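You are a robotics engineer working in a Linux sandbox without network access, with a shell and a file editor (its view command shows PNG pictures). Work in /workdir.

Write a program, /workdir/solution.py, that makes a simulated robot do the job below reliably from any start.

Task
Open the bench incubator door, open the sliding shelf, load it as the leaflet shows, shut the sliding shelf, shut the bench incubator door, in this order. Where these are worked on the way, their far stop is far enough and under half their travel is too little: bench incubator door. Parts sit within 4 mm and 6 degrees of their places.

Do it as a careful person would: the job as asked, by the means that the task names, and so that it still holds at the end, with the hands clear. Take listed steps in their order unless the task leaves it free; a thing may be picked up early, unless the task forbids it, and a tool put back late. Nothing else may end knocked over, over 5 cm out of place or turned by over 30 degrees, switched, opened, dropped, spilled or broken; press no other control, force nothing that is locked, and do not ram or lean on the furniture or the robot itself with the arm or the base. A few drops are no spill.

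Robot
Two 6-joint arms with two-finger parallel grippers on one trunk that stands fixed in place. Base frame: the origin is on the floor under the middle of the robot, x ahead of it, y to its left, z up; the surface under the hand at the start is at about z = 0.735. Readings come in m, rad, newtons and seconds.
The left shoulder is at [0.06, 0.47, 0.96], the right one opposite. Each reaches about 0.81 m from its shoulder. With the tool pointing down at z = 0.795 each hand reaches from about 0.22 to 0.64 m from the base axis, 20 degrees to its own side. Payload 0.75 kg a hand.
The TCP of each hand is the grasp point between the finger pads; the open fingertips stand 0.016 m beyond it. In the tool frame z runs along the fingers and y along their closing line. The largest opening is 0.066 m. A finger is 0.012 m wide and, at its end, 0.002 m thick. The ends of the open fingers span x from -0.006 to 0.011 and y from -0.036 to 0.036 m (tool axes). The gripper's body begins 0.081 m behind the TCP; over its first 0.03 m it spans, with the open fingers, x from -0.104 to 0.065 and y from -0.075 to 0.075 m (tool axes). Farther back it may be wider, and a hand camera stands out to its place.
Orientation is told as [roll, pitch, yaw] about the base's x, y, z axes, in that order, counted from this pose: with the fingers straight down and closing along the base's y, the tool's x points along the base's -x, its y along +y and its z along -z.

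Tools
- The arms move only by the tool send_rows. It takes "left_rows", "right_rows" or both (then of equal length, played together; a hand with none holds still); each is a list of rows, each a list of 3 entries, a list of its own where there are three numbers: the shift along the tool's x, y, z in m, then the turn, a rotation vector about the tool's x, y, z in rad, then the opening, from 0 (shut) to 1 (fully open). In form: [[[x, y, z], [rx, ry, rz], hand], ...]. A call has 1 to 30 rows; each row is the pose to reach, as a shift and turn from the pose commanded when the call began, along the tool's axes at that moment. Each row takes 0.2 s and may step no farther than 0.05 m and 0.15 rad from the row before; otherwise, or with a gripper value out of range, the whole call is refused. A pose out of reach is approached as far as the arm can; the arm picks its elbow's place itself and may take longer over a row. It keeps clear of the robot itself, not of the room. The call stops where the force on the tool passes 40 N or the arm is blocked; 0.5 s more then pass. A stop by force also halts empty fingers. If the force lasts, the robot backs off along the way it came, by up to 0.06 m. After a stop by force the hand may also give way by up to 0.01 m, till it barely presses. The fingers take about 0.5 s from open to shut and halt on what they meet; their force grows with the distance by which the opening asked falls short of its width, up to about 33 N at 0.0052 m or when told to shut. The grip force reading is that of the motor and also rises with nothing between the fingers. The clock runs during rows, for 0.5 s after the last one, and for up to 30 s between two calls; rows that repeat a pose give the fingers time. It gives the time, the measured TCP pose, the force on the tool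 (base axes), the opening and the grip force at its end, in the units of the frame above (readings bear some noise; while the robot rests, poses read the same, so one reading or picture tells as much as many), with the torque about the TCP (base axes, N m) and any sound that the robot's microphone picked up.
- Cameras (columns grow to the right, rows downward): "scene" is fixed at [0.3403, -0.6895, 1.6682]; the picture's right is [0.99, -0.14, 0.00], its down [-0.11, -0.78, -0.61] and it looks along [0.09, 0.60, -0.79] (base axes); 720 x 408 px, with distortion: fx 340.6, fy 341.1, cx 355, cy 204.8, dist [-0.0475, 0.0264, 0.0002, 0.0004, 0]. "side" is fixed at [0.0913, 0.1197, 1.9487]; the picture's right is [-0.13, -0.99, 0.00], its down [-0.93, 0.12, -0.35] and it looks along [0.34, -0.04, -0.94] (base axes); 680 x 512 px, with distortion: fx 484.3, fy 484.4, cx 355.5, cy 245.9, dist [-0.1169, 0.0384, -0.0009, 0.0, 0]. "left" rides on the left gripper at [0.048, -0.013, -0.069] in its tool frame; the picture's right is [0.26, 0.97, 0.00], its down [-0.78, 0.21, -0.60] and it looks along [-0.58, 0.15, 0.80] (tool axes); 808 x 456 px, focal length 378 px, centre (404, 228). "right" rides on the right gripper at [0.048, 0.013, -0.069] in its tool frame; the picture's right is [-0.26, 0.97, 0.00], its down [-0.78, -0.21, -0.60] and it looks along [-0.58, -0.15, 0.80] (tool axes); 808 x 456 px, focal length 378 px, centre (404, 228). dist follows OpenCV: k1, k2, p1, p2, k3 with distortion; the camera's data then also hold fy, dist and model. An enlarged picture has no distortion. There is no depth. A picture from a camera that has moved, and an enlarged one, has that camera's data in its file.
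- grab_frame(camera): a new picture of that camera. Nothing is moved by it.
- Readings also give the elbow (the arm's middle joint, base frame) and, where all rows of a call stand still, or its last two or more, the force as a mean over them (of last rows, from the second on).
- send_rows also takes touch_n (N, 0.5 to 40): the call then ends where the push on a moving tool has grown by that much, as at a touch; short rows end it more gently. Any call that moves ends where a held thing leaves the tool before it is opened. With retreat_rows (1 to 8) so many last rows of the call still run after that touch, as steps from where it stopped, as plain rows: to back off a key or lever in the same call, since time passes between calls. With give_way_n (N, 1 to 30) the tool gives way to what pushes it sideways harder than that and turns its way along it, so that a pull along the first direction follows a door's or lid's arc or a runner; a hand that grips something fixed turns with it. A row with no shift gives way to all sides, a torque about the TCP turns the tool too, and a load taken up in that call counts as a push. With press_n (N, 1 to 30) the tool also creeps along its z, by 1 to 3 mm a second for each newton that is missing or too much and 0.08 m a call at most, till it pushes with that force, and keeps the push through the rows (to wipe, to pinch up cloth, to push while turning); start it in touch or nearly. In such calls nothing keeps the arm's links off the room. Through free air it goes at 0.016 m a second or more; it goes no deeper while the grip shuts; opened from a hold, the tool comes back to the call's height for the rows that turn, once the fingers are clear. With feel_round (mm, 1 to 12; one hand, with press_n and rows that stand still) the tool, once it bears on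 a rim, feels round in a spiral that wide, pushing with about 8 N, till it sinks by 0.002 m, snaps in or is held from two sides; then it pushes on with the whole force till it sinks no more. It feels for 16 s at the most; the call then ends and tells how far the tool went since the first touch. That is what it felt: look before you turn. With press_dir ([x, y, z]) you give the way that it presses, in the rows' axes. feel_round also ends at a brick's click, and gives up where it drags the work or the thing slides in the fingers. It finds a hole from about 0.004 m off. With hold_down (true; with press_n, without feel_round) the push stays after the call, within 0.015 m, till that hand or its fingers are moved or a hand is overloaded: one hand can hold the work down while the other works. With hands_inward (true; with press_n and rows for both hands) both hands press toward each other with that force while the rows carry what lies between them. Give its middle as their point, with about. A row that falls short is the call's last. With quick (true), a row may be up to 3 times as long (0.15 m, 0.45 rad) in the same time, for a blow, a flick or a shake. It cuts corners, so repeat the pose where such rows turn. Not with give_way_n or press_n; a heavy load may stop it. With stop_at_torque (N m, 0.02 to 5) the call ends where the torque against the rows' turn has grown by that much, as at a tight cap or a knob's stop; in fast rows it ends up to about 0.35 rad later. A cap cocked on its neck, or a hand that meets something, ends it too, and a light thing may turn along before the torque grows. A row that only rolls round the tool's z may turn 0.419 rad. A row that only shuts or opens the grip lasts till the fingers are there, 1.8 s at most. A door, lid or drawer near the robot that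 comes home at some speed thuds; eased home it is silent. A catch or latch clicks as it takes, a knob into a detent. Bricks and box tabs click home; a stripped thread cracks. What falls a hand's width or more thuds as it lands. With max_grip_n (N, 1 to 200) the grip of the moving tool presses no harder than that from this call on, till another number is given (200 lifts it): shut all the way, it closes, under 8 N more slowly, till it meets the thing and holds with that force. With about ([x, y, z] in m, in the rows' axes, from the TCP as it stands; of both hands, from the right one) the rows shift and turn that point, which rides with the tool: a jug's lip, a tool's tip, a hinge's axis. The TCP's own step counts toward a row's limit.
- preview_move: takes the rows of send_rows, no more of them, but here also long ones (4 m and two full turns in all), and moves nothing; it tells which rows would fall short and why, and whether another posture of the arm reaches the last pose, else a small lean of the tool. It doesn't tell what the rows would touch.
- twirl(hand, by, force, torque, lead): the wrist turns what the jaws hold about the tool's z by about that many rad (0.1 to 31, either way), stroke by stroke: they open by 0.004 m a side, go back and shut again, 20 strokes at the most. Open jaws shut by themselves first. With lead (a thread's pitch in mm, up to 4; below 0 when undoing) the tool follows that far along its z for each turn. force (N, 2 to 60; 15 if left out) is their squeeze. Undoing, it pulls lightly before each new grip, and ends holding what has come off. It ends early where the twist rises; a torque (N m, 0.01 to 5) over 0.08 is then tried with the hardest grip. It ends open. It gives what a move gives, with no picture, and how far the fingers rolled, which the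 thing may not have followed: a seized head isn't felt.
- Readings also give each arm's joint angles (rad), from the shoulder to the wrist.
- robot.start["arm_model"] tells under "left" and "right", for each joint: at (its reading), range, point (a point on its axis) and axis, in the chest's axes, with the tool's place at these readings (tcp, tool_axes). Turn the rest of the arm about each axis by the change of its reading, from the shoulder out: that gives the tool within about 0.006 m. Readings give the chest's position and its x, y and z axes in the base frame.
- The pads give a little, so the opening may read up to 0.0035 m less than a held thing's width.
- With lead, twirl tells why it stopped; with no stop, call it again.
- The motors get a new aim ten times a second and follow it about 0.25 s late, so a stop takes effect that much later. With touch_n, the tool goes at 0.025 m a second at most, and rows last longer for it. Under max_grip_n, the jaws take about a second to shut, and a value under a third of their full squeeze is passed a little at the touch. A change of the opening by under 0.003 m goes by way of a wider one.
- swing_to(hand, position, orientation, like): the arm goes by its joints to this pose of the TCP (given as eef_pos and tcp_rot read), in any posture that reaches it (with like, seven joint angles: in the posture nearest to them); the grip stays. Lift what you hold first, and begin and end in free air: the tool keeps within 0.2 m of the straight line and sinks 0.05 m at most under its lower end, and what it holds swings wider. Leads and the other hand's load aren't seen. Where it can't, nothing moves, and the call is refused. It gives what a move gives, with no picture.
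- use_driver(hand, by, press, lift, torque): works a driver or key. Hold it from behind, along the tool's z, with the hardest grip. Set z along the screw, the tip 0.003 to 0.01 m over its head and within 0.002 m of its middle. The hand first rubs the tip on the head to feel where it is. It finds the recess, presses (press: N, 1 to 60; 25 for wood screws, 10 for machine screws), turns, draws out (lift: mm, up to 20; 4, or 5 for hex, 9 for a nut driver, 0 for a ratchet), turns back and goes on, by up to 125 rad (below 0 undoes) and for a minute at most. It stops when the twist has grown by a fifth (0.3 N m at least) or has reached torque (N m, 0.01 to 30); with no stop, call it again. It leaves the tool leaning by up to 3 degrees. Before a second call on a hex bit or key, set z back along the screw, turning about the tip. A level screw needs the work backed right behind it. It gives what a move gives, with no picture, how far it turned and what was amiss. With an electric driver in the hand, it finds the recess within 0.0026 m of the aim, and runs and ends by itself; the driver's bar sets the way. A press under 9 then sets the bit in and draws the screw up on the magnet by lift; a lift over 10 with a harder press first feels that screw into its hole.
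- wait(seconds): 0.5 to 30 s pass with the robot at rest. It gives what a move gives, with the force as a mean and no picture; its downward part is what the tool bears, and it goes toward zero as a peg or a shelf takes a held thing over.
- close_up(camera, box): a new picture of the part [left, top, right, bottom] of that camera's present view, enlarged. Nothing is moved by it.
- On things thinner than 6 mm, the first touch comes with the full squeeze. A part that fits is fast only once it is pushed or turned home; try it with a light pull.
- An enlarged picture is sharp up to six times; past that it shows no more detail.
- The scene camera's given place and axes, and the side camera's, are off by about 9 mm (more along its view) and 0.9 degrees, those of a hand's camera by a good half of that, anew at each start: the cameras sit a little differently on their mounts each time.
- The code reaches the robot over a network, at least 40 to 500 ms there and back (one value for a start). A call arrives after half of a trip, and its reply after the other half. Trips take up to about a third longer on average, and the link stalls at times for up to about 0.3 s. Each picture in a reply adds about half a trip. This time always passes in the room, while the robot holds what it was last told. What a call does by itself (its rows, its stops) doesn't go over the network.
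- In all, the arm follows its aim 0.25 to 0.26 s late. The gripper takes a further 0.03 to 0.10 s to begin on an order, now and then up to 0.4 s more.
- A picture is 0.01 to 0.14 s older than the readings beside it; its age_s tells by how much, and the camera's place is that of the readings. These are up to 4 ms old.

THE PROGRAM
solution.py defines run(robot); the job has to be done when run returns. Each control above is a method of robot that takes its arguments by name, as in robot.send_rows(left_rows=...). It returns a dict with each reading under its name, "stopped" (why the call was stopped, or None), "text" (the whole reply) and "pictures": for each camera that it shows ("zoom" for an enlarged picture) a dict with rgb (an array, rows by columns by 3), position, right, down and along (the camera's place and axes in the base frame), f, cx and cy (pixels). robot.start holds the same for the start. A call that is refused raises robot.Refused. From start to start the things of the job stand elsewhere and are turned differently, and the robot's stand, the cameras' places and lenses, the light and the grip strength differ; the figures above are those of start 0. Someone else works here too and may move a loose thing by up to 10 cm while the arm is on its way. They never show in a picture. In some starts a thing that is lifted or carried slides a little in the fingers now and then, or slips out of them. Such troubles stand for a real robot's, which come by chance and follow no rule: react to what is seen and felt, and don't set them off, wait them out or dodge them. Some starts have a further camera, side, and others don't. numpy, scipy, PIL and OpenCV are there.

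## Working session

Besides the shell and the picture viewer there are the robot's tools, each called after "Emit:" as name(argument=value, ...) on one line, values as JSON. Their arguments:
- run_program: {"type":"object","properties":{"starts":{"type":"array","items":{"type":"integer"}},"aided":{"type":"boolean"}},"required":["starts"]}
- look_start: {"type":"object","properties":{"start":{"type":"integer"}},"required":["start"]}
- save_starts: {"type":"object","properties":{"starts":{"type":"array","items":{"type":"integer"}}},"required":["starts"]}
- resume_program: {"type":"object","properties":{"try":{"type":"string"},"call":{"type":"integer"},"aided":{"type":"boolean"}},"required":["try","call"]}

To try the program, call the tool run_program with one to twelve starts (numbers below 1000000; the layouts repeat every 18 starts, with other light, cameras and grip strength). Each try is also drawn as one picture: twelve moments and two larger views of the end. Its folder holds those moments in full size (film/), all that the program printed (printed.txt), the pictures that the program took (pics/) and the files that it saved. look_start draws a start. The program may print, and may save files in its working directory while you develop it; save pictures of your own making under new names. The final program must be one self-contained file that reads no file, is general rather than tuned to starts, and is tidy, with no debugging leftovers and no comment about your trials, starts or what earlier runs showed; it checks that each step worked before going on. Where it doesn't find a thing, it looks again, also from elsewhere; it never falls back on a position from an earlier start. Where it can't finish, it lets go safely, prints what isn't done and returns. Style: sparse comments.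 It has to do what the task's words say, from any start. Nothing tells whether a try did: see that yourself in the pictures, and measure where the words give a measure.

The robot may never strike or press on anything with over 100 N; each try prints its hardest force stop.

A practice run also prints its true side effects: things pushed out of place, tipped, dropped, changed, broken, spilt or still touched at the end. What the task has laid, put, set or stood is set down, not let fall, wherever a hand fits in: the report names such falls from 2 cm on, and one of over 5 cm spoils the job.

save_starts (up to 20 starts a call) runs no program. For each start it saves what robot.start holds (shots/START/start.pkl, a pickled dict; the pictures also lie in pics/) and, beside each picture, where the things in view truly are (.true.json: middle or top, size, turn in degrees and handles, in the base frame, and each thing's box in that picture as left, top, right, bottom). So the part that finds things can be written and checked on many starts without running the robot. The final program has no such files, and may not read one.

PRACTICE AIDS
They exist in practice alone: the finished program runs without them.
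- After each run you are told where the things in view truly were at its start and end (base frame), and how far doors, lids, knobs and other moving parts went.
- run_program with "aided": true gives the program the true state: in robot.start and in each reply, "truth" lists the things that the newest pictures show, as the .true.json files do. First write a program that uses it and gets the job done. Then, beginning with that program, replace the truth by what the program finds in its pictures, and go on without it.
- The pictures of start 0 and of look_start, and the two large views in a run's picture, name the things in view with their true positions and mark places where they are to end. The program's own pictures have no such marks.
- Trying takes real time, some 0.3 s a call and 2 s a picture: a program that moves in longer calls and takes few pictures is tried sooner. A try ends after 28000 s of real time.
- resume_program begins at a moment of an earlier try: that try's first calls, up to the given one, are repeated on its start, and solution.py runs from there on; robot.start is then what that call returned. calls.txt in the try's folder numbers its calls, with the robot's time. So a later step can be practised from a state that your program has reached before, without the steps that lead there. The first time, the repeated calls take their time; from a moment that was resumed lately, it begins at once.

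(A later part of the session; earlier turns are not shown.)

```bash
cd /workdir && wc -l src/*.py
```

```text
  309 src/a_arm.py
   85 src/b_solid.py
  206 src/c_vision.py
  125 src/d_calib.py
  126 src/e_scene.py
   81 src/f_find.py
  322 src/g_plan.py
  231 src/h_hand.py
  324 src/i_job.py
   78 src/z_dev.py
 1887 total
```

```bash
cd /workdir && cat src/i_job.py src/z_dev.py
```

```text
# ---------------------------------------------------------------- the job

SURVEY = ((0.33, 0.99, 1.2, 0.15), (0.29, 1.04, 0.1, -0.4), (0.26, 0.95, -0.4, 0.0),
          (0.37, 1.04, -1.4, -0.15), (0.42, 1.05, -2.7, 0.15))
DOOR_HOLD = flat(-0.047, 0.31, 0.179) @ pose(DOWN) @ flat(-PAD)
SHELF_HOLD = flat(-0.108, 0.031, 0.0245) @ pose(about(1, -0.9) @ DOWN) @ flat(-PAD, 0, -0.008)
RELAY_AREA = block((-310, -150), (-170, 200), (0, 16))


class Job:
    def __init__(self, robot):
        link = Link(robot)
        self.hands = self.left, self.right = Hand(link, "left"), Hand(link, "right")
        self.left.other, self.right.other = self.right, self.left
        self.bench, self.seats, self.shots = None, leaflet(), []

    def sweep(self):
        shots = []
        self.right.follow(self.right.angles(self.right.rest), 0.045)
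        for hand in self.hands:
            for row, y in enumerate((0.01, 0.15, 0.29, 0.43)):
                for x, z, yaw, lean in SURVEY[::(-1) ** (row + 1)]:
                    q = hand.angles(flat(x, hand.side * y, z, hand.side * (yaw + 0.2 * row - 0.3))
                                    @ pose(about(1, lean) @ DOWN))
                    if hand.allows(q, 0.04):
                        hand.follow(q, 0.045)
                        shots.append(hand.look())
            hand.follow(hand.angles(hand.rest), 0.045)
        return shots

    def survey(self):
        self.shots += self.sweep()
        calibration = Calibration(self.hands, self.shots)
        bench = self.take_stock()
        calibration.level([(thing.kind.edges, thing.frame, TABLE + thing.kind.raised) for thing in bench.things],
                          bench.furniture())
        bench = self.take_stock()
        flasks = join(*[thing.solid for thing in bench.things if thing.kind.raised]).reshape(-1, 3) * 1000
        bench.tray = block(*np.c_[flasks.min(0) - 20, flasks.max(0) + 20][:2], (0, flasks[:, 2].min()))
        self.bench = self.left.bench = self.right.bench = bench

    def take_stock(self):
        cabinet = find_cabinet(self.shots)
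        if cabinet is None:
            raise Retry("the incubator was not found")
        bench = Bench(cabinet)
        for kind, count in STOCK.items():
            fits = spot(kind, self.shots, TABLE + kind.raised, bench.furniture(), most=count + 1)
            fits.sort(key=lambda fit: -fit.support)
            dbg('found', kind.name, [(round(float(f.score), 2), round(float(f.support), 2)) for f in fits])  # DEV
            if len(fits) < count or fits[count - 1].support < GOOD_FIT:
                raise Retry(f"not every {kind.name} was found")
            bench.things += [Thing(kind, fit.frame) for fit in fits[:count]]
        return bench

    def swing_door(self, hand, angles):
        """Lead the door by its handle through these angles, till it stays behind."""
        bench = self.bench
        hand.opening = 0.036
        hold = bench.door_at(bench.angle) @ DOOR_HOLD
        hand.travel(shifted(hold, 0.06 * UP))
        hand.reach(hold)
        hand.grip(0)
        start = bench.angle - bench.bearing(hand.tool)
        try:
            if not 0.008 < hand.gap < 0.015:
                raise Retry("the grip missed the door's handle")
            for before, angle in itertools.pairwise([bench.angle, *angles]):
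                arc = [bench.door_at(step) @ DOOR_HOLD for step in np.linspace(before, angle, 12)[1:]]
                hand.follow(hand.angles(arc), 0.012)
                dbg('   door', np.degrees([angle, start + bench.bearing(hand.tool)]), hand.link.readings[hand.name + '_wrist_force'])  # DEV
                if (angle - start - bench.bearing(hand.tool)) * np.sign(angle - before) > 0.013 and angle != angles[0]:
                    break
        finally:
            bench.angle = start + bench.bearing(hand.tool)
            hand.release(0.036, 0.05)
            self.see_door(hand)

    def see_door(self, hand):
        bench = self.bench
        frame = bench.door_at(bench.angle)
        for shot in itertools.islice(hand.views(carry(frame, DOOR_EDGES[DOOR_EDGES[:, 0, 1] > 0.2, 0])), 3):
            fit = Fit(DOOR_EDGES, frame, [shot], [0, 0, 0, 0, 0, 0.06], bench.solids())
            dbg('   see door', round(fit.support, 2), fit.count, np.degrees([bench.angle, bench.angle + fit.change[5]]), moving())  # DEV
            if fit.support > GOOD_FIT:
                bench.angle += fit.change[5]
                return

    def halfway(self):
        """The angle of the door at which its handle is as near to one arm as to the other."""
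        return min(np.linspace(0.3, 1.2, 30), key=lambda angle: abs((self.bench.door_at(angle) @ DOOR_HOLD)[1, 3]))

    def open_door(self):
        if self.bench.angle < self.halfway() - 0.1:
            self.swing_door(self.left, [self.halfway()])
        self.swing_door(self.right, np.radians(np.arange(78, 96, 0.7)))
        if self.bench.angle < np.radians(78):
            raise Retry("the door is not open far enough")

    def shut_door(self):
        if self.bench.angle > self.halfway() + 0.1:
            self.swing_door(self.right, [self.halfway()])
        self.swing_door(self.left, np.radians(np.arange(1.5, -3, -0.7)))
        if self.bench.angle > np.radians(1):
            raise Retry("the door is not shut")

    def slide_shelf(self, places, lag=0.0033):
        """Lead the shelf by its handle through these places, till it stays behind by lag."""
        bench, hand = self.bench, self.left
        hand.opening = 0.03
        hold = bench.deck @ SHELF_HOLD
        hand.travel(hold @ flat(z=-0.05))
        hand.reach(hold)
        hand.grip(0)
        start, way = hand.tool[0, 3], np.sign(places[-1] - places[0])
        try:
            if not 0.005 < hand.gap < 0.013:
                raise Retry("the grip missed the shelf's handle")
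            for place in places:
                hand.line(bench.deck @ flat(bench.out - place) @ SHELF_HOLD, 0.008)
                dbg('   shelf', place, bench.out + start - hand.tool[0, 3], hand.link.readings[hand.name + '_wrist_force'])  # DEV
                if (place - bench.out - start + hand.tool[0, 3]) * way > lag and place != places[0]:
                    break
        finally:
            bench.slide(bench.deck @ flat(hand.tool[0, 3] - start))
            hand.release(0.03, 0.045)
            self.see_shelf()

    def see_shelf(self):
        bench, spread = self.bench, [0.012, 0.004, 0.003, 0, 0, 0.012]
        if bench.out < 0.05:
            return
        shots = list(itertools.islice(self.left.views(carry(bench.deck, SHELF_EDGES[::20, 0] + 0.002 * UP)), 3))
        if not bench.refit_shelf(shots, spread):
            bench.refit_shelf(shots, spread, np.arange(-0.016, bench.out + 0.008, 0.016))

    def open_shelf(self):
        self.slide_shelf(SHELF_OUT + np.array([-0.008, -0.003, 0.001]), 0.006)
        if self.bench.out < SHELF_ENOUGH:
            raise Retry("the shelf is not out far enough")

    def shut_shelf(self):
        if self.bench.out > 0.002:
            self.slide_shelf(np.arange(0.004, -0.02, -0.002))
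        if self.bench.out > 0.003:
            raise Retry("the shelf is not shut")

    def loose(self, *kinds):
        return [thing for kind in kinds for thing in self.bench.things if thing.kind is kind and not thing.seated]

    def carry_out(self, move):
        say(move)  # DEV
        if move.cost > TOUCHING:
            raise Retry(f"there is no way to move the {move.thing.kind.name}")
        move.arm.pick(move.thing, move.grasp)
        if move.spot is not None:
            move.arm.set_down(move.spot)
            self.seek_lost()

    def goal_of(self, thing, bench):
        return next(seat for seat in self.seats if seat.kind is thing.kind and not seat.thing).goal(bench)

    def make_room(self):
        """Move aside what the open door and shelf would cover, unless that is easier once the door is open."""
        bench, later = self.bench, self.bench.opened(SHELF_OUT)
        keep_clear = join(later.fittings(), carry(bench.cabinet, RELAY_AREA))
        self.seek_lost()
        for thing in self.loose(*STOCK) * 2:
            goal = self.goal_of(thing, later)
            if (in_the_open(thing.kind, thing.frame[None], keep_clear)[0]
                    and (thing.kind.raised or Router(self.hands, thing, goal, later, later).here.min() < 40)):
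                continue
            move, put_off = (Router(self.hands, thing, goal, now, later, keep_clear).relay()
                             for now in (bench, bench.opened(0)))
            if move.cost < min(TOUCHING, put_off.cost + 20):
                self.carry_out(move)
            elif put_off.cost < TOUCHING:
                keep_clear = join(keep_clear, carry(put_off.spot, thing.kind.solid))

    def next_move(self, seat):
        """The best carry toward filling a seat. What lies astray on the shelf is dealt with first."""
        bench = self.bench
        astray = [thing for thing in self.loose(*STOCK) if bench.on_shelf(thing)]
        for thing in astray:
            if thing.kind is not seat.kind:
                return Router(self.hands, thing, self.goal_of(thing, bench), bench, bench).relay()
        if astray and seat.kind is PAN:
            return Move(0, astray[0], (self.left, PAN_PINCH))
        routers = [Router(self.hands, thing, seat.goal(bench), bench, bench) for thing in astray or self.loose(seat.kind)]
        move = min((router.direct() for router in routers), key=lambda move: move.cost)
        if seat.kind is PAN:
            move.spot = seat.goal(bench)
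        if move.cost > min(TOUCHING, routers[0].there.min() + 40):
            move = min([move] + [router.relay() for router in routers], key=lambda move: move.cost)
        return move

    def fill(self, seat):
        for _ in range(8):
            self.seek_lost()
            if self.bench.out < SHELF_ENOUGH:
                self.open_shelf()
            move = self.next_move(seat)
            if move.cost > TOUCHING and not self.bench.on_shelf(move.thing):
                self.slide_shelf([0.055])
                self.make_room()
                self.open_shelf()
                move = self.next_move(seat)
            self.carry_out(move)
            if move.spot is None:
                hand, frame = move.arm, move.arm.suited(seat.frame(self.bench))
                if seat.kind is PAN:
                    self.thread_pan(frame)
                else:
                    hand.bring(frame, seat.depth + HOVER)
                hand.insert(frame, seat.depth)
                if self.check(seat, move.thing, hand):
                    return
        raise Retry(f"the {seat.kind.name} does not get into its place")

    def thread_pan(self, frame):
        """Take the pinched pan, just above the guides, behind the posts to its seat."""
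        hand, deck = self.left, self.bench.deck
        start = flat(*hand.thing.frame[:2, 3], deck[2, 3], yaw_of(hand.thing.frame))
        for stop in [start, *[stop for stop in deck @ PAN_WAY[1:] if stop[1, 3] < start[1, 3] + 0.03], frame]:
            for _ in range(3):
                hand.reach(hand.holding_at(stop, 0.019), 0.003)
                hand.see_load()
                if carry(hand.tool, hand.load)[..., 2].min() > deck[2, 3] + 0.014:
                    break
            else:
                raise Retry("the pan hangs too low")

    def check(self, seat, thing, hand):
        """Look whether a thing sits flat in its seat."""
        bench, kind = self.bench, thing.kind
        shots = list(itertools.islice(hand.views(thing.points, thing), 2))
        bench.refit_shelf(shots, [0.006, 0, 0, 0, 0, 0])
        fit = Fit(kind.edges, thing.frame, shots, [0.006, 0.006, 0.006, 0.12, 0.12, 0 if kind.round else 0.1],
                  bench.solids(thing))
        frame = min(seat.frame(bench) @ kind.turns, key=lambda frame: abs(yaw_of(inverse(frame) @ fit.frame)))
        errors = (carry(fit.frame, kind.solid) - carry(frame, kind.solid)).reshape(-1, 3)
        dbg('    CHECK', round(fit.support, 2), fit.count, fit.change * 1e3, off(kind, fit.frame), 'seat', off(kind, frame), 'err', errors.mean(0) * 1e3, errors[:, 2].max() * 1e3)  # DEV
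        thing.frame, thing.lost = fit.frame, fit.support < POOR_FIT
        thing.seated = not thing.lost and norm(errors.mean(0)[:2]) < 0.003 and errors[:, 2].max() < 0.0045
        seat.thing = thing if thing.seated else None
        if thing.seated:
            thing.frame = seat.frame(bench) @ flat(*(inverse(seat.frame(bench)) @ fit.frame)[:2, 3], 0,
                                                   yaw_of(inverse(frame) @ fit.frame))
        return thing.seated

    def seek_lost(self):
        for thing in self.bench.things * 2:
            if thing.lost:
                self.seek(thing)

    def seek(self, thing):
        """Look for a thing, first where it was last and then all over the bench."""
        bench, kind, last = self.bench, thing.kind, thing.frame[:2, 3]
        places = sorted(itertools.product((0.3, 0.48), np.arange(-0.5, 0.6, 0.18)), key=lambda place: norm(place - last))
        for place in np.array([last, *places]):
            hand = self.left if place[1] > bench.cabinet[1, 3] - 0.12 else self.right
            points = np.c_[circle(0.05, *place, 12), np.full(12, TABLE + 0.03)]
            points = np.vstack([points, points + 0.07 * UP])
            shots = list(itertools.islice(hand.views(points, thing, (0.24, 0.3)), 4))
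            others = join(*[other.solid for other in bench.things if not other.lost])
            fits = [fit for floor in TABLE + np.array([0, TRAY_HEIGHT, 0.092, 0.114, 0.144])
                    for fit in spot(kind, shots, floor, join(bench.furniture(), others), place + [[-0.16], [0.16]])]
            fits = [fit for fit in fits if fit.support > GOOD_FIT and fit.count > 80
                    and clearance(carry(fit.frame, kind.solid)[None], others)[0] > -0.004]
            dbg('   SEEK', kind.name, place * 1e3, len(shots), [(f.frame[:3, 3] * 1e3, round(float(f.support), 2), f.count, off(kind, f.frame)) for f in fits])  # DEV
            if fits:
                thing.frame, thing.lost = max(fits, key=lambda fit: fit.support).frame, False
                return
        raise Retry(f"the {kind.name} cannot be found")

    def clear_hands(self):
        for hand in self.hands:
            hand.recover()
        for hand in self.hands:
            hand.park()

    def give_up(self):
        if self.bench and self.insist(self.clear_hands):
            for hand in self.hands:
                with contextlib.suppress(Retry):
                    hand.let_go()

    def steps(self):
        return [("looking over the bench", self.survey), ("making room for the door", self.make_room),
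                ("opening the door", self.open_door), ("making room for the shelf", self.make_room),
                ("opening the shelf", self.open_shelf),
                *[(f"loading one {seat.kind.name}", lambda seat=seat: self.fill(seat)) for seat in self.seats],
                ("shutting the shelf", self.shut_shelf), ("shutting the door", self.shut_door),
                ("clearing the hands", self.clear_hands)]

    def insist(self, step):
        """Do a step, getting clear and starting afresh after each mishap. Returns the last one if it never works."""
        mishap = None
        for _ in range(5):
            try:
                if mishap and self.bench:
                    for hand in self.hands:
                        hand.recover()
                    self.see_shelf()
                return step()
            except Retry as latest:
                mishap = latest
                dbg('!!!! RETRY', mishap)  # DEV
        return mishap


def run(robot):
    job = Job(robot)
    steps = job.steps()
    steps = restore(job, steps)  # DEV
    for number, (name, step) in enumerate(steps):
        checkpoint(job, name)  # DEV
        mishap = job.insist(step)
        if mishap:
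            job.give_up()
            print(f"Stopped while {name}: {mishap}. Not done:", ", ".join(name for name, _ in steps[number:]))
            return


import glob, os, pickle, time, traceback
_run = run
_DBG = []
_S = dict(base=0, step=0, truth=[], job=None, t=0)
def dbg(*a):
    with open('dbg.txt', 'a') as f, np.printoptions(precision=1, suppress=True, linewidth=200, legacy='1.25'):
        print(f'[{_S["base"] + len(_DBG)}]', *[round(float(x), 4) if isinstance(x, float) else x for x in a], file=f)
def _to_truth():
    c = _S['job'].bench.cabinet
    return flat(0.51, round(c[1, 3] / 0.05) * 0.05, c[2, 3]) @ inverse(c)
def off(kind, frame):
    if not _S['truth'] or not _S['job'].bench: return ''
    F = _to_truth() @ frame
    if kind is None:
        o = [t['now'] for t in _S['truth'] if t['name'] == 'sliding shelf']
        return (F[:3, 3] - [0.6287 - o[0], round(F[1, 3] / 0.05) * 0.05, 0.823]) * 1e3 if o else ''
    T = [t for t in _S['truth'] if 'size' in t and 'centre' in t and t['name'].split()[-1] == kind.name.split()[-1]]
    if not T: return ''
    P = kind.solid.reshape(-1, 3); c = carry(F, (P.min(0) + P.max(0)) / 2); t = min(T, key=lambda t: norm(c - t['centre']))
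    yaw = np.radians(t['yaw'] + 90 * (kind.name[-5:] in ('flask', 'rrier')))
    return f"{((c - t['centre']) * 1e3).round(1).tolist()} {0 if kind.round else np.degrees(wrap(yaw_of(F) - yaw, np.pi)):.1f}deg tilt{t['tilt']}"
def moving(): return [t['now'] for t in _S['truth'] if 'now' in t]
def say(m): dbg('  MOVE', m.thing.kind.name, m.arm.name, round(m.cost), m.grasp.args, m.thing.frame[:2, 3] * 1e3, None if m.spot is None else (m.spot[:2, 3] * 1e3, round(float(yaw_of(m.spot)), 2)))
def checkpoint(job, name):
    job.left.link.call('wait', seconds=0.5)
    dbg('==== STEP', _S['step'], name, 't', _S['t'], 'cpu', round(time.process_time()))
    b = job.bench
    if b:
        pickle.dump({a.name: (a.offsets, a.mount, a.given_mount) for a in job.hands}, open('cal.pkl', 'wb'))
        pickle.dump(dict(step=_S['step'], bench={k: v for k, v in vars(b).items() if k != 'things'}, things=[(t.kind.name, t.frame) for t in b.things],
                         seats=[b.things.index(s.thing) if s.thing else None for s in job.seats],
                         hands=[{k: getattr(h, k) for k in ('offsets', 'mount', 'given_mount', 'opening')} for h in job.hands], start=_S['start']),
                    open(f'state_{_S["base"] + len(_DBG)}_{_S["t"]}.pkl', 'wb'))
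    _S['step'] += 1
def restore(job, steps):
    _S['job'] = job; st = _S.get('state')
    if st:
        b = job.bench = job.left.bench = job.right.bench = Bench(st['bench']['cabinet']); vars(b).update(st['bench'])
        b.things = [Thing({k.name: k for k in STOCK}[n], f) for n, f in st['things']]
        for s, i in zip(job.seats, st['seats']): s.thing = None if i is None else b.things[i]
        for s in job.seats:
            if s.thing: s.thing.seated = True
        job.left.link.call('wait', seconds=0.5)
        for h, v in zip(job.hands, st['hands']): vars(h).update(v); h.aimed = h.q; h.open_shot = h.look()
        _S['step'] = st['step']
    steps = steps[_S['step']:globals().get('LAST_STEP')]
    return experiment(job, steps) or [] if 'experiment' in globals() else steps
def _strip(r):
    r = dict(r); r['pictures'] = {c: {a: b for a, b in p.items() if a != 'rgb'} for c, p in r.get('pictures', {}).items()}
    return r
class _Spy:
    def __init__(s, robot):
        s._r = robot; s.start = robot.start; s.Refused = robot.Refused; s.last = _strip(robot.start)
        if robot.start.get('time_s', 1) > 0:
            f = min(sorted(glob.glob('/workdir/runs/*_' + os.getcwd().split('_')[-1] + '/state_*.pkl'))[::-1], key=lambda f: abs(float(f[:-4].split('_')[-1]) - robot.start['time_s']))
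            _S['base'] = int(f.split('_')[-2]); _S['state'] = pickle.load(open(f, 'rb')); s.start = _S['state']['start']; dbg('resumed', f, robot.start['time_s'])
        _S['start'] = _strip(s.start)
    def __getattr__(s, name):
        def f(**k):
            try: r = getattr(s._r, name)(**k)
            except s.Refused as e:
                _DBG.append(dict(name=name, args=k, reply={'pictures': {}}, read=s.last)); dbg('REFUSED', name, e); raise
            if 'time_s' in r: s.last = _strip(r); _S['t'] = r['time_s']
            if r.get('truth'): _S['truth'] = r['truth']
            _DBG.append(dict(name=name, args=k, reply=_strip(r), read=s.last))
            odd = [l for l in r['text'].split('\n') if not l.startswith(('time_s', 'left_', 'right_', 'chest', 'left joints', 'right joints', 'taken', 'head pan', 'stops so far')) and 'times; it has' not in l]
            if odd: dbg('REPLY', odd)
            return r
        return f
def run(robot):
    try: _run(_Spy(robot)); checkpoint(_S['job'], 'END')
    except Exception:
        dbg(traceback.format_exc()); print("CRASH")
    finally:
        dbg('cpu', time.process_time(), 'MB', __import__('resource').getrusage(0).ru_maxrss // 1024)
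        pickle.dump((_S['start'], _DBG), open('log.pkl', 'wb'))
```

```bash
cd /workdir && cat src/g_plan.py
```

```text
# ---------------------------------------------------------------- planning

ROOMY = 0.012
TOUCHING = 500
DOOR_OPEN, SHELF_OUT, SHELF_ENOUGH = np.radians(80), 0.201, 0.192
LEVERS = np.array([0.55, 0.5, 0.4, 0.22, 0.22, 0.11])


class Thing:
    def __init__(self, kind, frame):
        self.kind, self.frame = kind, frame
        self.lost = self.seated = False

    @property
    def solid(self):
        return carry(self.frame, self.kind.solid)

    @property
    def points(self):
        return carry(self.frame, self.kind.edges[::5, 0])


class Bench:
    """Where everything is believed to be."""

    def __init__(self, cabinet):
        self.cabinet = cabinet
        self.angle, self.deck = 0.0, self.deck_at(0)
        self.things, self.tray = [], join()

    def door_at(self, angle):
        return self.cabinet @ flat(-0.0038, -0.17, 0, angle)

    def deck_at(self, out):
        return self.cabinet @ flat(0.1187 - out, 0, 0.088)

    @property
    def out(self):
        return -(inverse(self.deck_at(0)) @ self.deck)[0, 3]

    def bearing(self, tool):
        """The angle of the door at which its handle would be at this hand."""
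        x, y = (inverse(self.door_at(0)) @ tool)[:2, 3]
        return np.arctan2(-x, y)

    def on_shelf(self, thing):
        return thing.frame[2, 3] > self.deck[2, 3] - 0.01

    def slide(self, deck):
        for thing in filter(self.on_shelf, self.things):
            thing.frame = deck @ inverse(self.deck) @ thing.frame
        self.deck = deck

    def opened(self, out):
        later = copy.copy(self)
        later.angle, later.deck = DOOR_OPEN, self.deck_at(out)
        return later

    def fittings(self):
        return join(carry(self.door_at(self.angle), join(DOOR, DOOR_HANDLE)), carry(self.deck, join(SHELF, SHELF_HANDLE)))

    def furniture(self):
        return join(GROUND, self.tray, carry(self.cabinet, join(ROOM, CABINET)), self.fittings())

    def solids(self, without=None):
        return join(self.furniture(), *[thing.solid for thing in self.things if thing is not without])

    def fit(self, thing, shots, doubt):
        tilt = 12 * doubt * self.on_shelf(thing)
        spread = [doubt, doubt, 0.002 + tilt / 25, tilt, tilt, 0 if thing.kind.round else 20 * doubt]
        fit = thing.kind.fit(thing.frame, shots, spread, self.solids(thing))
        dbg('    fit', thing.kind.name, len(shots), round(fit.support, 2), fit.count, fit.change * 1e3, 'off', off(thing.kind, fit.frame))  # DEV
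        return fit

    def refit(self, thing, shots, doubt):
        fit = self.fit(thing, shots, doubt)
        if fit.support > GOOD_FIT:
            thing.frame, thing.lost = fit.frame, False
        return fit.support > GOOD_FIT

    def with_deck(self, deck):
        other = copy.copy(self)
        other.things = [copy.copy(thing) for thing in self.things]
        other.slide(deck)
        return other

    def refit_shelf(self, shots, spread, shifts=(0,)):
        guesses = [self.deck @ flat(shift) for shift in shifts]
        for _ in range(2):
            fit = best_fit(Fit(SHELF_EDGES, deck, shots, spread, self.with_deck(deck).solids()) for deck in guesses)
            guesses = [fit.frame]
        dbg('    shelf', len(shots), round(fit.support, 2), fit.count, (fit.frame - self.deck)[:3, 3] * 1e3, off(None, fit.frame), moving())  # DEV
        if fit.support > POOR_FIT:
            self.slide(fit.frame)
        return fit.support > POOR_FIT

    def misses(self, thing, shot, blockers):
        """Whether a picture has a good view of a thing's place, and the thing is not there."""
        blockers, sight = join(blockers, self.solids(thing)), shot.eye - thing.frame[:3, 3]
        if norm(sight) > 0.3 or unit(sight)[2] < 0.6 or shot.shows(thing.points, blockers).mean() < 0.4:
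            return False
        fit = thing.kind.fit(thing.frame, [shot], [0.003, 0.003, 0.002, 0, 0, 0.03], blockers)
        if fit.support < GOOD_FIT: dbg('    MISSES?', thing.kind.name, round(fit.support, 2), fit.count, sight, off(thing.kind, thing.frame))  # DEV
        return fit.count > 30 and fit.support < POOR_FIT


class Seat:
    """A place in the leaflet's load, on the shelf or on what is in another seat."""

    def __init__(self, kind, nest, offset, base=None):
        self.kind, self.nest, self.offset, self.base, self.thing = kind, NESTS[nest], offset, base, None
        self.depth = WELL_DEPTH if base else self.nest.height - offset[2, 3]

    def frame(self, bench):
        if self.base and self.base.thing:
            return self.base.thing.frame @ self.offset
        return bench.deck @ self.nest.frame @ self.offset

    def goal(self, bench):
        """Where a full grip can bring the thing: above the pan's seat there is only room for a pinch."""
        return bench.deck @ PAN_WAY[0] if self.kind is PAN else self.frame(bench)


def leaflet():
    carrier, across = Seat(CARRIER, "carrier", flat()), flat(yaw=np.pi / 2)
    return [Seat(PAN, "pan", across), Seat(LOGGER, "logger", across), carrier,
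            *[Seat(DISH, "carrier", flat(*well), carrier) for well in WELLS],
            *[Seat(kind, name, flat(z=0.026 * level)) for name, kind in FLASKS.items() for level in range(3)]]


def shifted(frames, shifts):
    return frames + pose(np.zeros(np.shape(shifts) + (3,)), shifts) * [[1], [1], [1], [0]]


def hazard(arm, tools, gap, world, load=join(), roomy=ROOMY):
    """How risky each pose of the hand is; over TOUCHING where it is out of reach or touches something."""
    q = arm.angles(tools)
    allowed = arm.allows(q)
    result, q = np.full(allowed.shape, 10.0 * TOUCHING), q[allowed]
    costs = 60 * (0.55 - q[:, 4]).clip(0) + 70 * (0.8 - q[:, 2] + arm.crook).clip(0)
    costs += 40 * (0.15 - np.minimum(q - arm.limits[:, 0], arm.limits[:, 1] - q)).clip(0).sum(1)
    for first in range(0, len(q), 1000):
        solids = arm_solids(arm, q[first:first + 1000], min(gap, SPAN), load)
        room = clearance(solids.reshape(-1, 1, 8, 3), world, roomy).reshape(solids.shape[:2])
        costs[first:first + 1000] += (17 * (1 - room / roomy) ** 3 + TOUCHING * (room < 0.0005)).sum(1)
    result[allowed] = costs
    return result


def way_out(arm, tool, gap, world, length, load=join()):
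    """The pose that the roomiest straight move of this length, more or less upward, leads to."""
    ways = unit(np.vstack([UP, -tool[:3, 2], *[np.c_[circle(lean, count=12), np.ones(12)] for lean in (0.3, 0.8, 2)]]))
    tools = shifted(tool, ways[:, None] * np.linspace(0, length, int(length / 0.005))[1:, None])
    return tools[np.argmin(hazard(arm, tools, gap, world, load).mean(1) + 0.7 * (np.arange(len(ways)) > 1)), -1]


def depth_of(kind, frame, world):
    """How far a thing has to rise to be above whatever hems it in."""
    lifts = np.arange(0.004, 0.075, 0.001)
    free = clearance(carry(frame, kind.solid) + lifts[:, None, None, None] * UP, world) > 0.0035
    return lifts[free.argmax()]


def levelled(arm, q, up, wanted):
    """Joint angles with the hand tipped about the wrist, so that its direction up points as wanted."""
    tool, points, _ = arm.frames(q)
    now = tool[:, :3, :3] @ up
    axis = np.cross(now, wanted)
    spin = unit(axis) * np.arctan2(norm(axis), (now * wanted).sum(1))[:, None]
    rotation = Rotation.from_rotvec(spin).as_matrix() @ tool[:, :3, :3]
    return arm.angles(pose(rotation, points[:, 5] + arm.hand * rotation[..., 2]))


class Roadmap:
    """Legs through free air between two sets of joint angles. A load, whose upward axis is up, stays level."""

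    def __init__(self, arm, ends, gap, world, load=join(), up=None):
        self.arm, self.ends, self.gap, self.world, self.load, self.up = arm, np.array(ends), gap, world, load, up
        self.at_ends = self.room(self.ends)

    def room(self, q):
        return clearance(arm_solids(self.arm, q, self.gap, self.load), self.world, 0.03)

    def free(self, q, margin):
        near_ends = (self.at_ends - 0.001 + 0.07 * norm((q[:, None] - self.ends) * LEVERS)).min(1)
        return self.arm.allows(q, 0.06) & (self.room(q) > np.minimum(margin, near_ends))

    def leg(self, first, last):
        share = np.linspace(0, 1, 3 + int(norm((last - first) * LEVERS) / 0.008))[:, None]
        q = first + share * (last - first)
        if self.up is None:
            return q
        ups = self.arm.forward([first, last])[:, :3, :3] @ self.up
        return levelled(self.arm, q, self.up, unit(ups[0] + share * (ups[1] - ups[0])))

    def stops(self, count, daring):
        share = RANDOM.uniform(-1.5, 2.5, (count, 1)).clip(0, 1)
        noise = RANDOM.normal(size=(count, 6)) / LEVERS * RANDOM.choice([0, 0.2, 1], (count, 1)) * daring
        tools = self.arm.forward(self.ends[0] + share * (self.ends[1] - self.ends[0]) + noise)
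        q = self.arm.angles(shifted(tools, RANDOM.uniform(0, (1.06 - tools[:, 2, 3:]).clip(0.03)) * UP))
        return q if self.up is None else levelled(self.arm, q, self.up, UP)

    def search(self, nodes, margin):
        costs = norm((nodes[:, None] - nodes) * LEVERS) + 0.1
        legs = {}
        for _ in range(2000):
            before, chain = dijkstra(costs, indices=1, return_predecessors=True)[1], [0]
            while before[chain[-1]] >= 0:
                chain.append(before[chain[-1]])
            for a, b in itertools.pairwise(chain):
                if (a, b) not in legs:
                    q = self.leg(nodes[a], nodes[b])
                    if (np.abs(np.diff(q, axis=0)).max() > 0.25 or not self.free(q[::6], margin).all()
                            or not self.free(q, margin).all()):
                        costs[a, b] = costs[b, a] = 0
                        break
                    legs[a, b] = q
            else:
                return [legs[pair] for pair in itertools.pairwise(chain)]
        return []

    def exits(self, end, stops, margin):
        """Corners of ways from an end to some of the stops, found by growing branches toward them."""
        branches, found = [[end]], []
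        for number, stop in enumerate(stops):
            branch = min(branches[:1 + number % 3 * len(stops)], key=lambda way: norm((way[-1] - stop) * LEVERS))
            q = self.leg(branch[-1], stop)
            free = self.free(q[:20], margin)
            free = self.free(q, margin) if free.all() else free
            if free.all():
                found.append(branch[1:] + [stop])
                if len(found) == 4:
                    break
            elif free.argmin() > 3:
                branches.append(branch + [q[free.argmin() - 2]])
        return [corner for way in found for corner in way]

    def legs(self):
        legs = self.search(self.ends, 0.02)
        for margin, daring in ((0.02, 0.05), (0.015, 0.1), (0.011, 0.07), (0.008, 0.15), (0.005, 0.1)):
            if legs:
                break
            stops = self.stops(200, daring)
            stops = stops[self.free(stops, margin)]
            exits = [self.exits(end, stops[30:], margin) for end in self.ends]
            if all(exits):
                legs = self.search(np.vstack([self.ends, *exits, stops[:30]]), margin)
        if not legs:
            raise Retry(f"no free way for the {self.arm.name} arm")
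        return legs


def hold_costs(kind, holds, frames, world, seated=False):
    """The hazard of each hold (arm, grasp) at each frame, for each of the thing's equal turns."""
    frames, costs = frames[..., None, :, :] @ kind.turns, []
    for arm, grasp in holds:
        tools = frames @ grasp.tool
        cost = hazard(arm, tools, grasp.ajar if seated else grasp.wide, world)
        usable = cost < TOUCHING
        if not seated:
            cost[usable] += np.max([hazard(arm, shifted(tools[usable], lift * UP), grasp.width, world).clip(0, most)
                                    for lift, most in ((0.015, 200), (0.035, 100), (0.06, 60))], 0)
        costs.append(cost)
    return np.array(costs)


def in_the_open(kind, spots, world):
    """At which spots a thing can be lifted straight up, clear of everything."""
    solids = kind.solid @ np.swapaxes(spots[:, None, :3, :3], 2, 3) + spots[:, None, None, :3, 3]
    return np.all([clearance(solids + lift * UP, world) > 0.013 for lift in (0.016, 0.05, 0.08, 0.11)], 0)


def free_spots(kind, world):
    yaws = np.arange(0, 2 * np.pi / len(kind.turns) - 0.01, np.pi / 8)
    spots = np.array([flat(x, y, TABLE, yaw) for x in np.r_[0.235:0.3:0.01, 0.315:0.56:0.02]
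                      for y in np.arange(-0.5, 0.66, 0.025) for yaw in yaws])
    spots = spots[(spots[:, 0, :3] @ kind.solid.reshape(-1, 3).T).min(1) + spots[:, 0, 3] > 0.21]
    return spots[in_the_open(kind, spots, world)]


class Move:
    """One carry: which arm takes the thing, how, and to which spot on the table (None: to its goal)."""

    def __init__(self, cost, thing, hold, spot=None):
        self.cost, self.thing, (self.arm, self.grasp), self.spot = cost, thing, hold, spot


class Router:
    """Ways to bring a thing to a goal, directly or by setting it down for another hold."""

    def __init__(self, arms, thing, goal, now, later, keep_clear=join()):
        self.thing, self.goal, self.keep_clear = thing, goal, keep_clear
        self.now, self.later = now.solids(thing), later.solids(thing)
        self.holds = list(itertools.product(arms, thing.kind.grasps))
        self.own = np.array([grasp.cost for _, grasp in self.holds])
        self.here = hold_costs(thing.kind, self.holds, thing.frame, self.now).min(1)
        self.there = 2 * hold_costs(thing.kind, self.holds, goal, self.later, True).min(1)

    def direct(self):
        costs = self.here + self.own + self.there
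        return Move(costs.min(), self.thing, self.holds[costs.argmin()])

    def best_at(self, spots, costs, world):
        order = np.argsort(costs.reshape(2, -1))[:, :5] + [[0], [len(costs) // 2]]
        order = order[costs[order] <= max(TOUCHING, costs.min())]
        totals = hold_costs(self.thing.kind, [self.holds[k] for k in order], spots, world).min(2) + costs[order, None]
        return totals.min(0), order[totals.argmin(0)]

    def relay(self):
        spots = free_spots(self.thing.kind, join(self.now, self.thing.solid, self.keep_clear))
        first, choice = self.best_at(spots, self.here + self.own, self.now)
        first += 15 + 10 * (norm((spots - self.thing.frame)[:, :2, 3]) + norm((spots - self.goal)[:, :2, 3]))
        usable = first <= max(TOUCHING, first.min())
        spots, first, choice = spots[usable], first[usable], choice[usable]
        placer = self.holds[self.there.argmin()][0]
        for onward in (self.there, self.there.min() + np.array([80 if arm is placer else 160 for arm, _ in self.holds])):
            costs = first + self.best_at(spots, onward + self.own, self.later)[0]
            if costs.min() < TOUCHING:
                break
        return Move(costs.min(), self.thing, self.holds[choice[costs.argmin()]], spots[costs.argmin()])
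```

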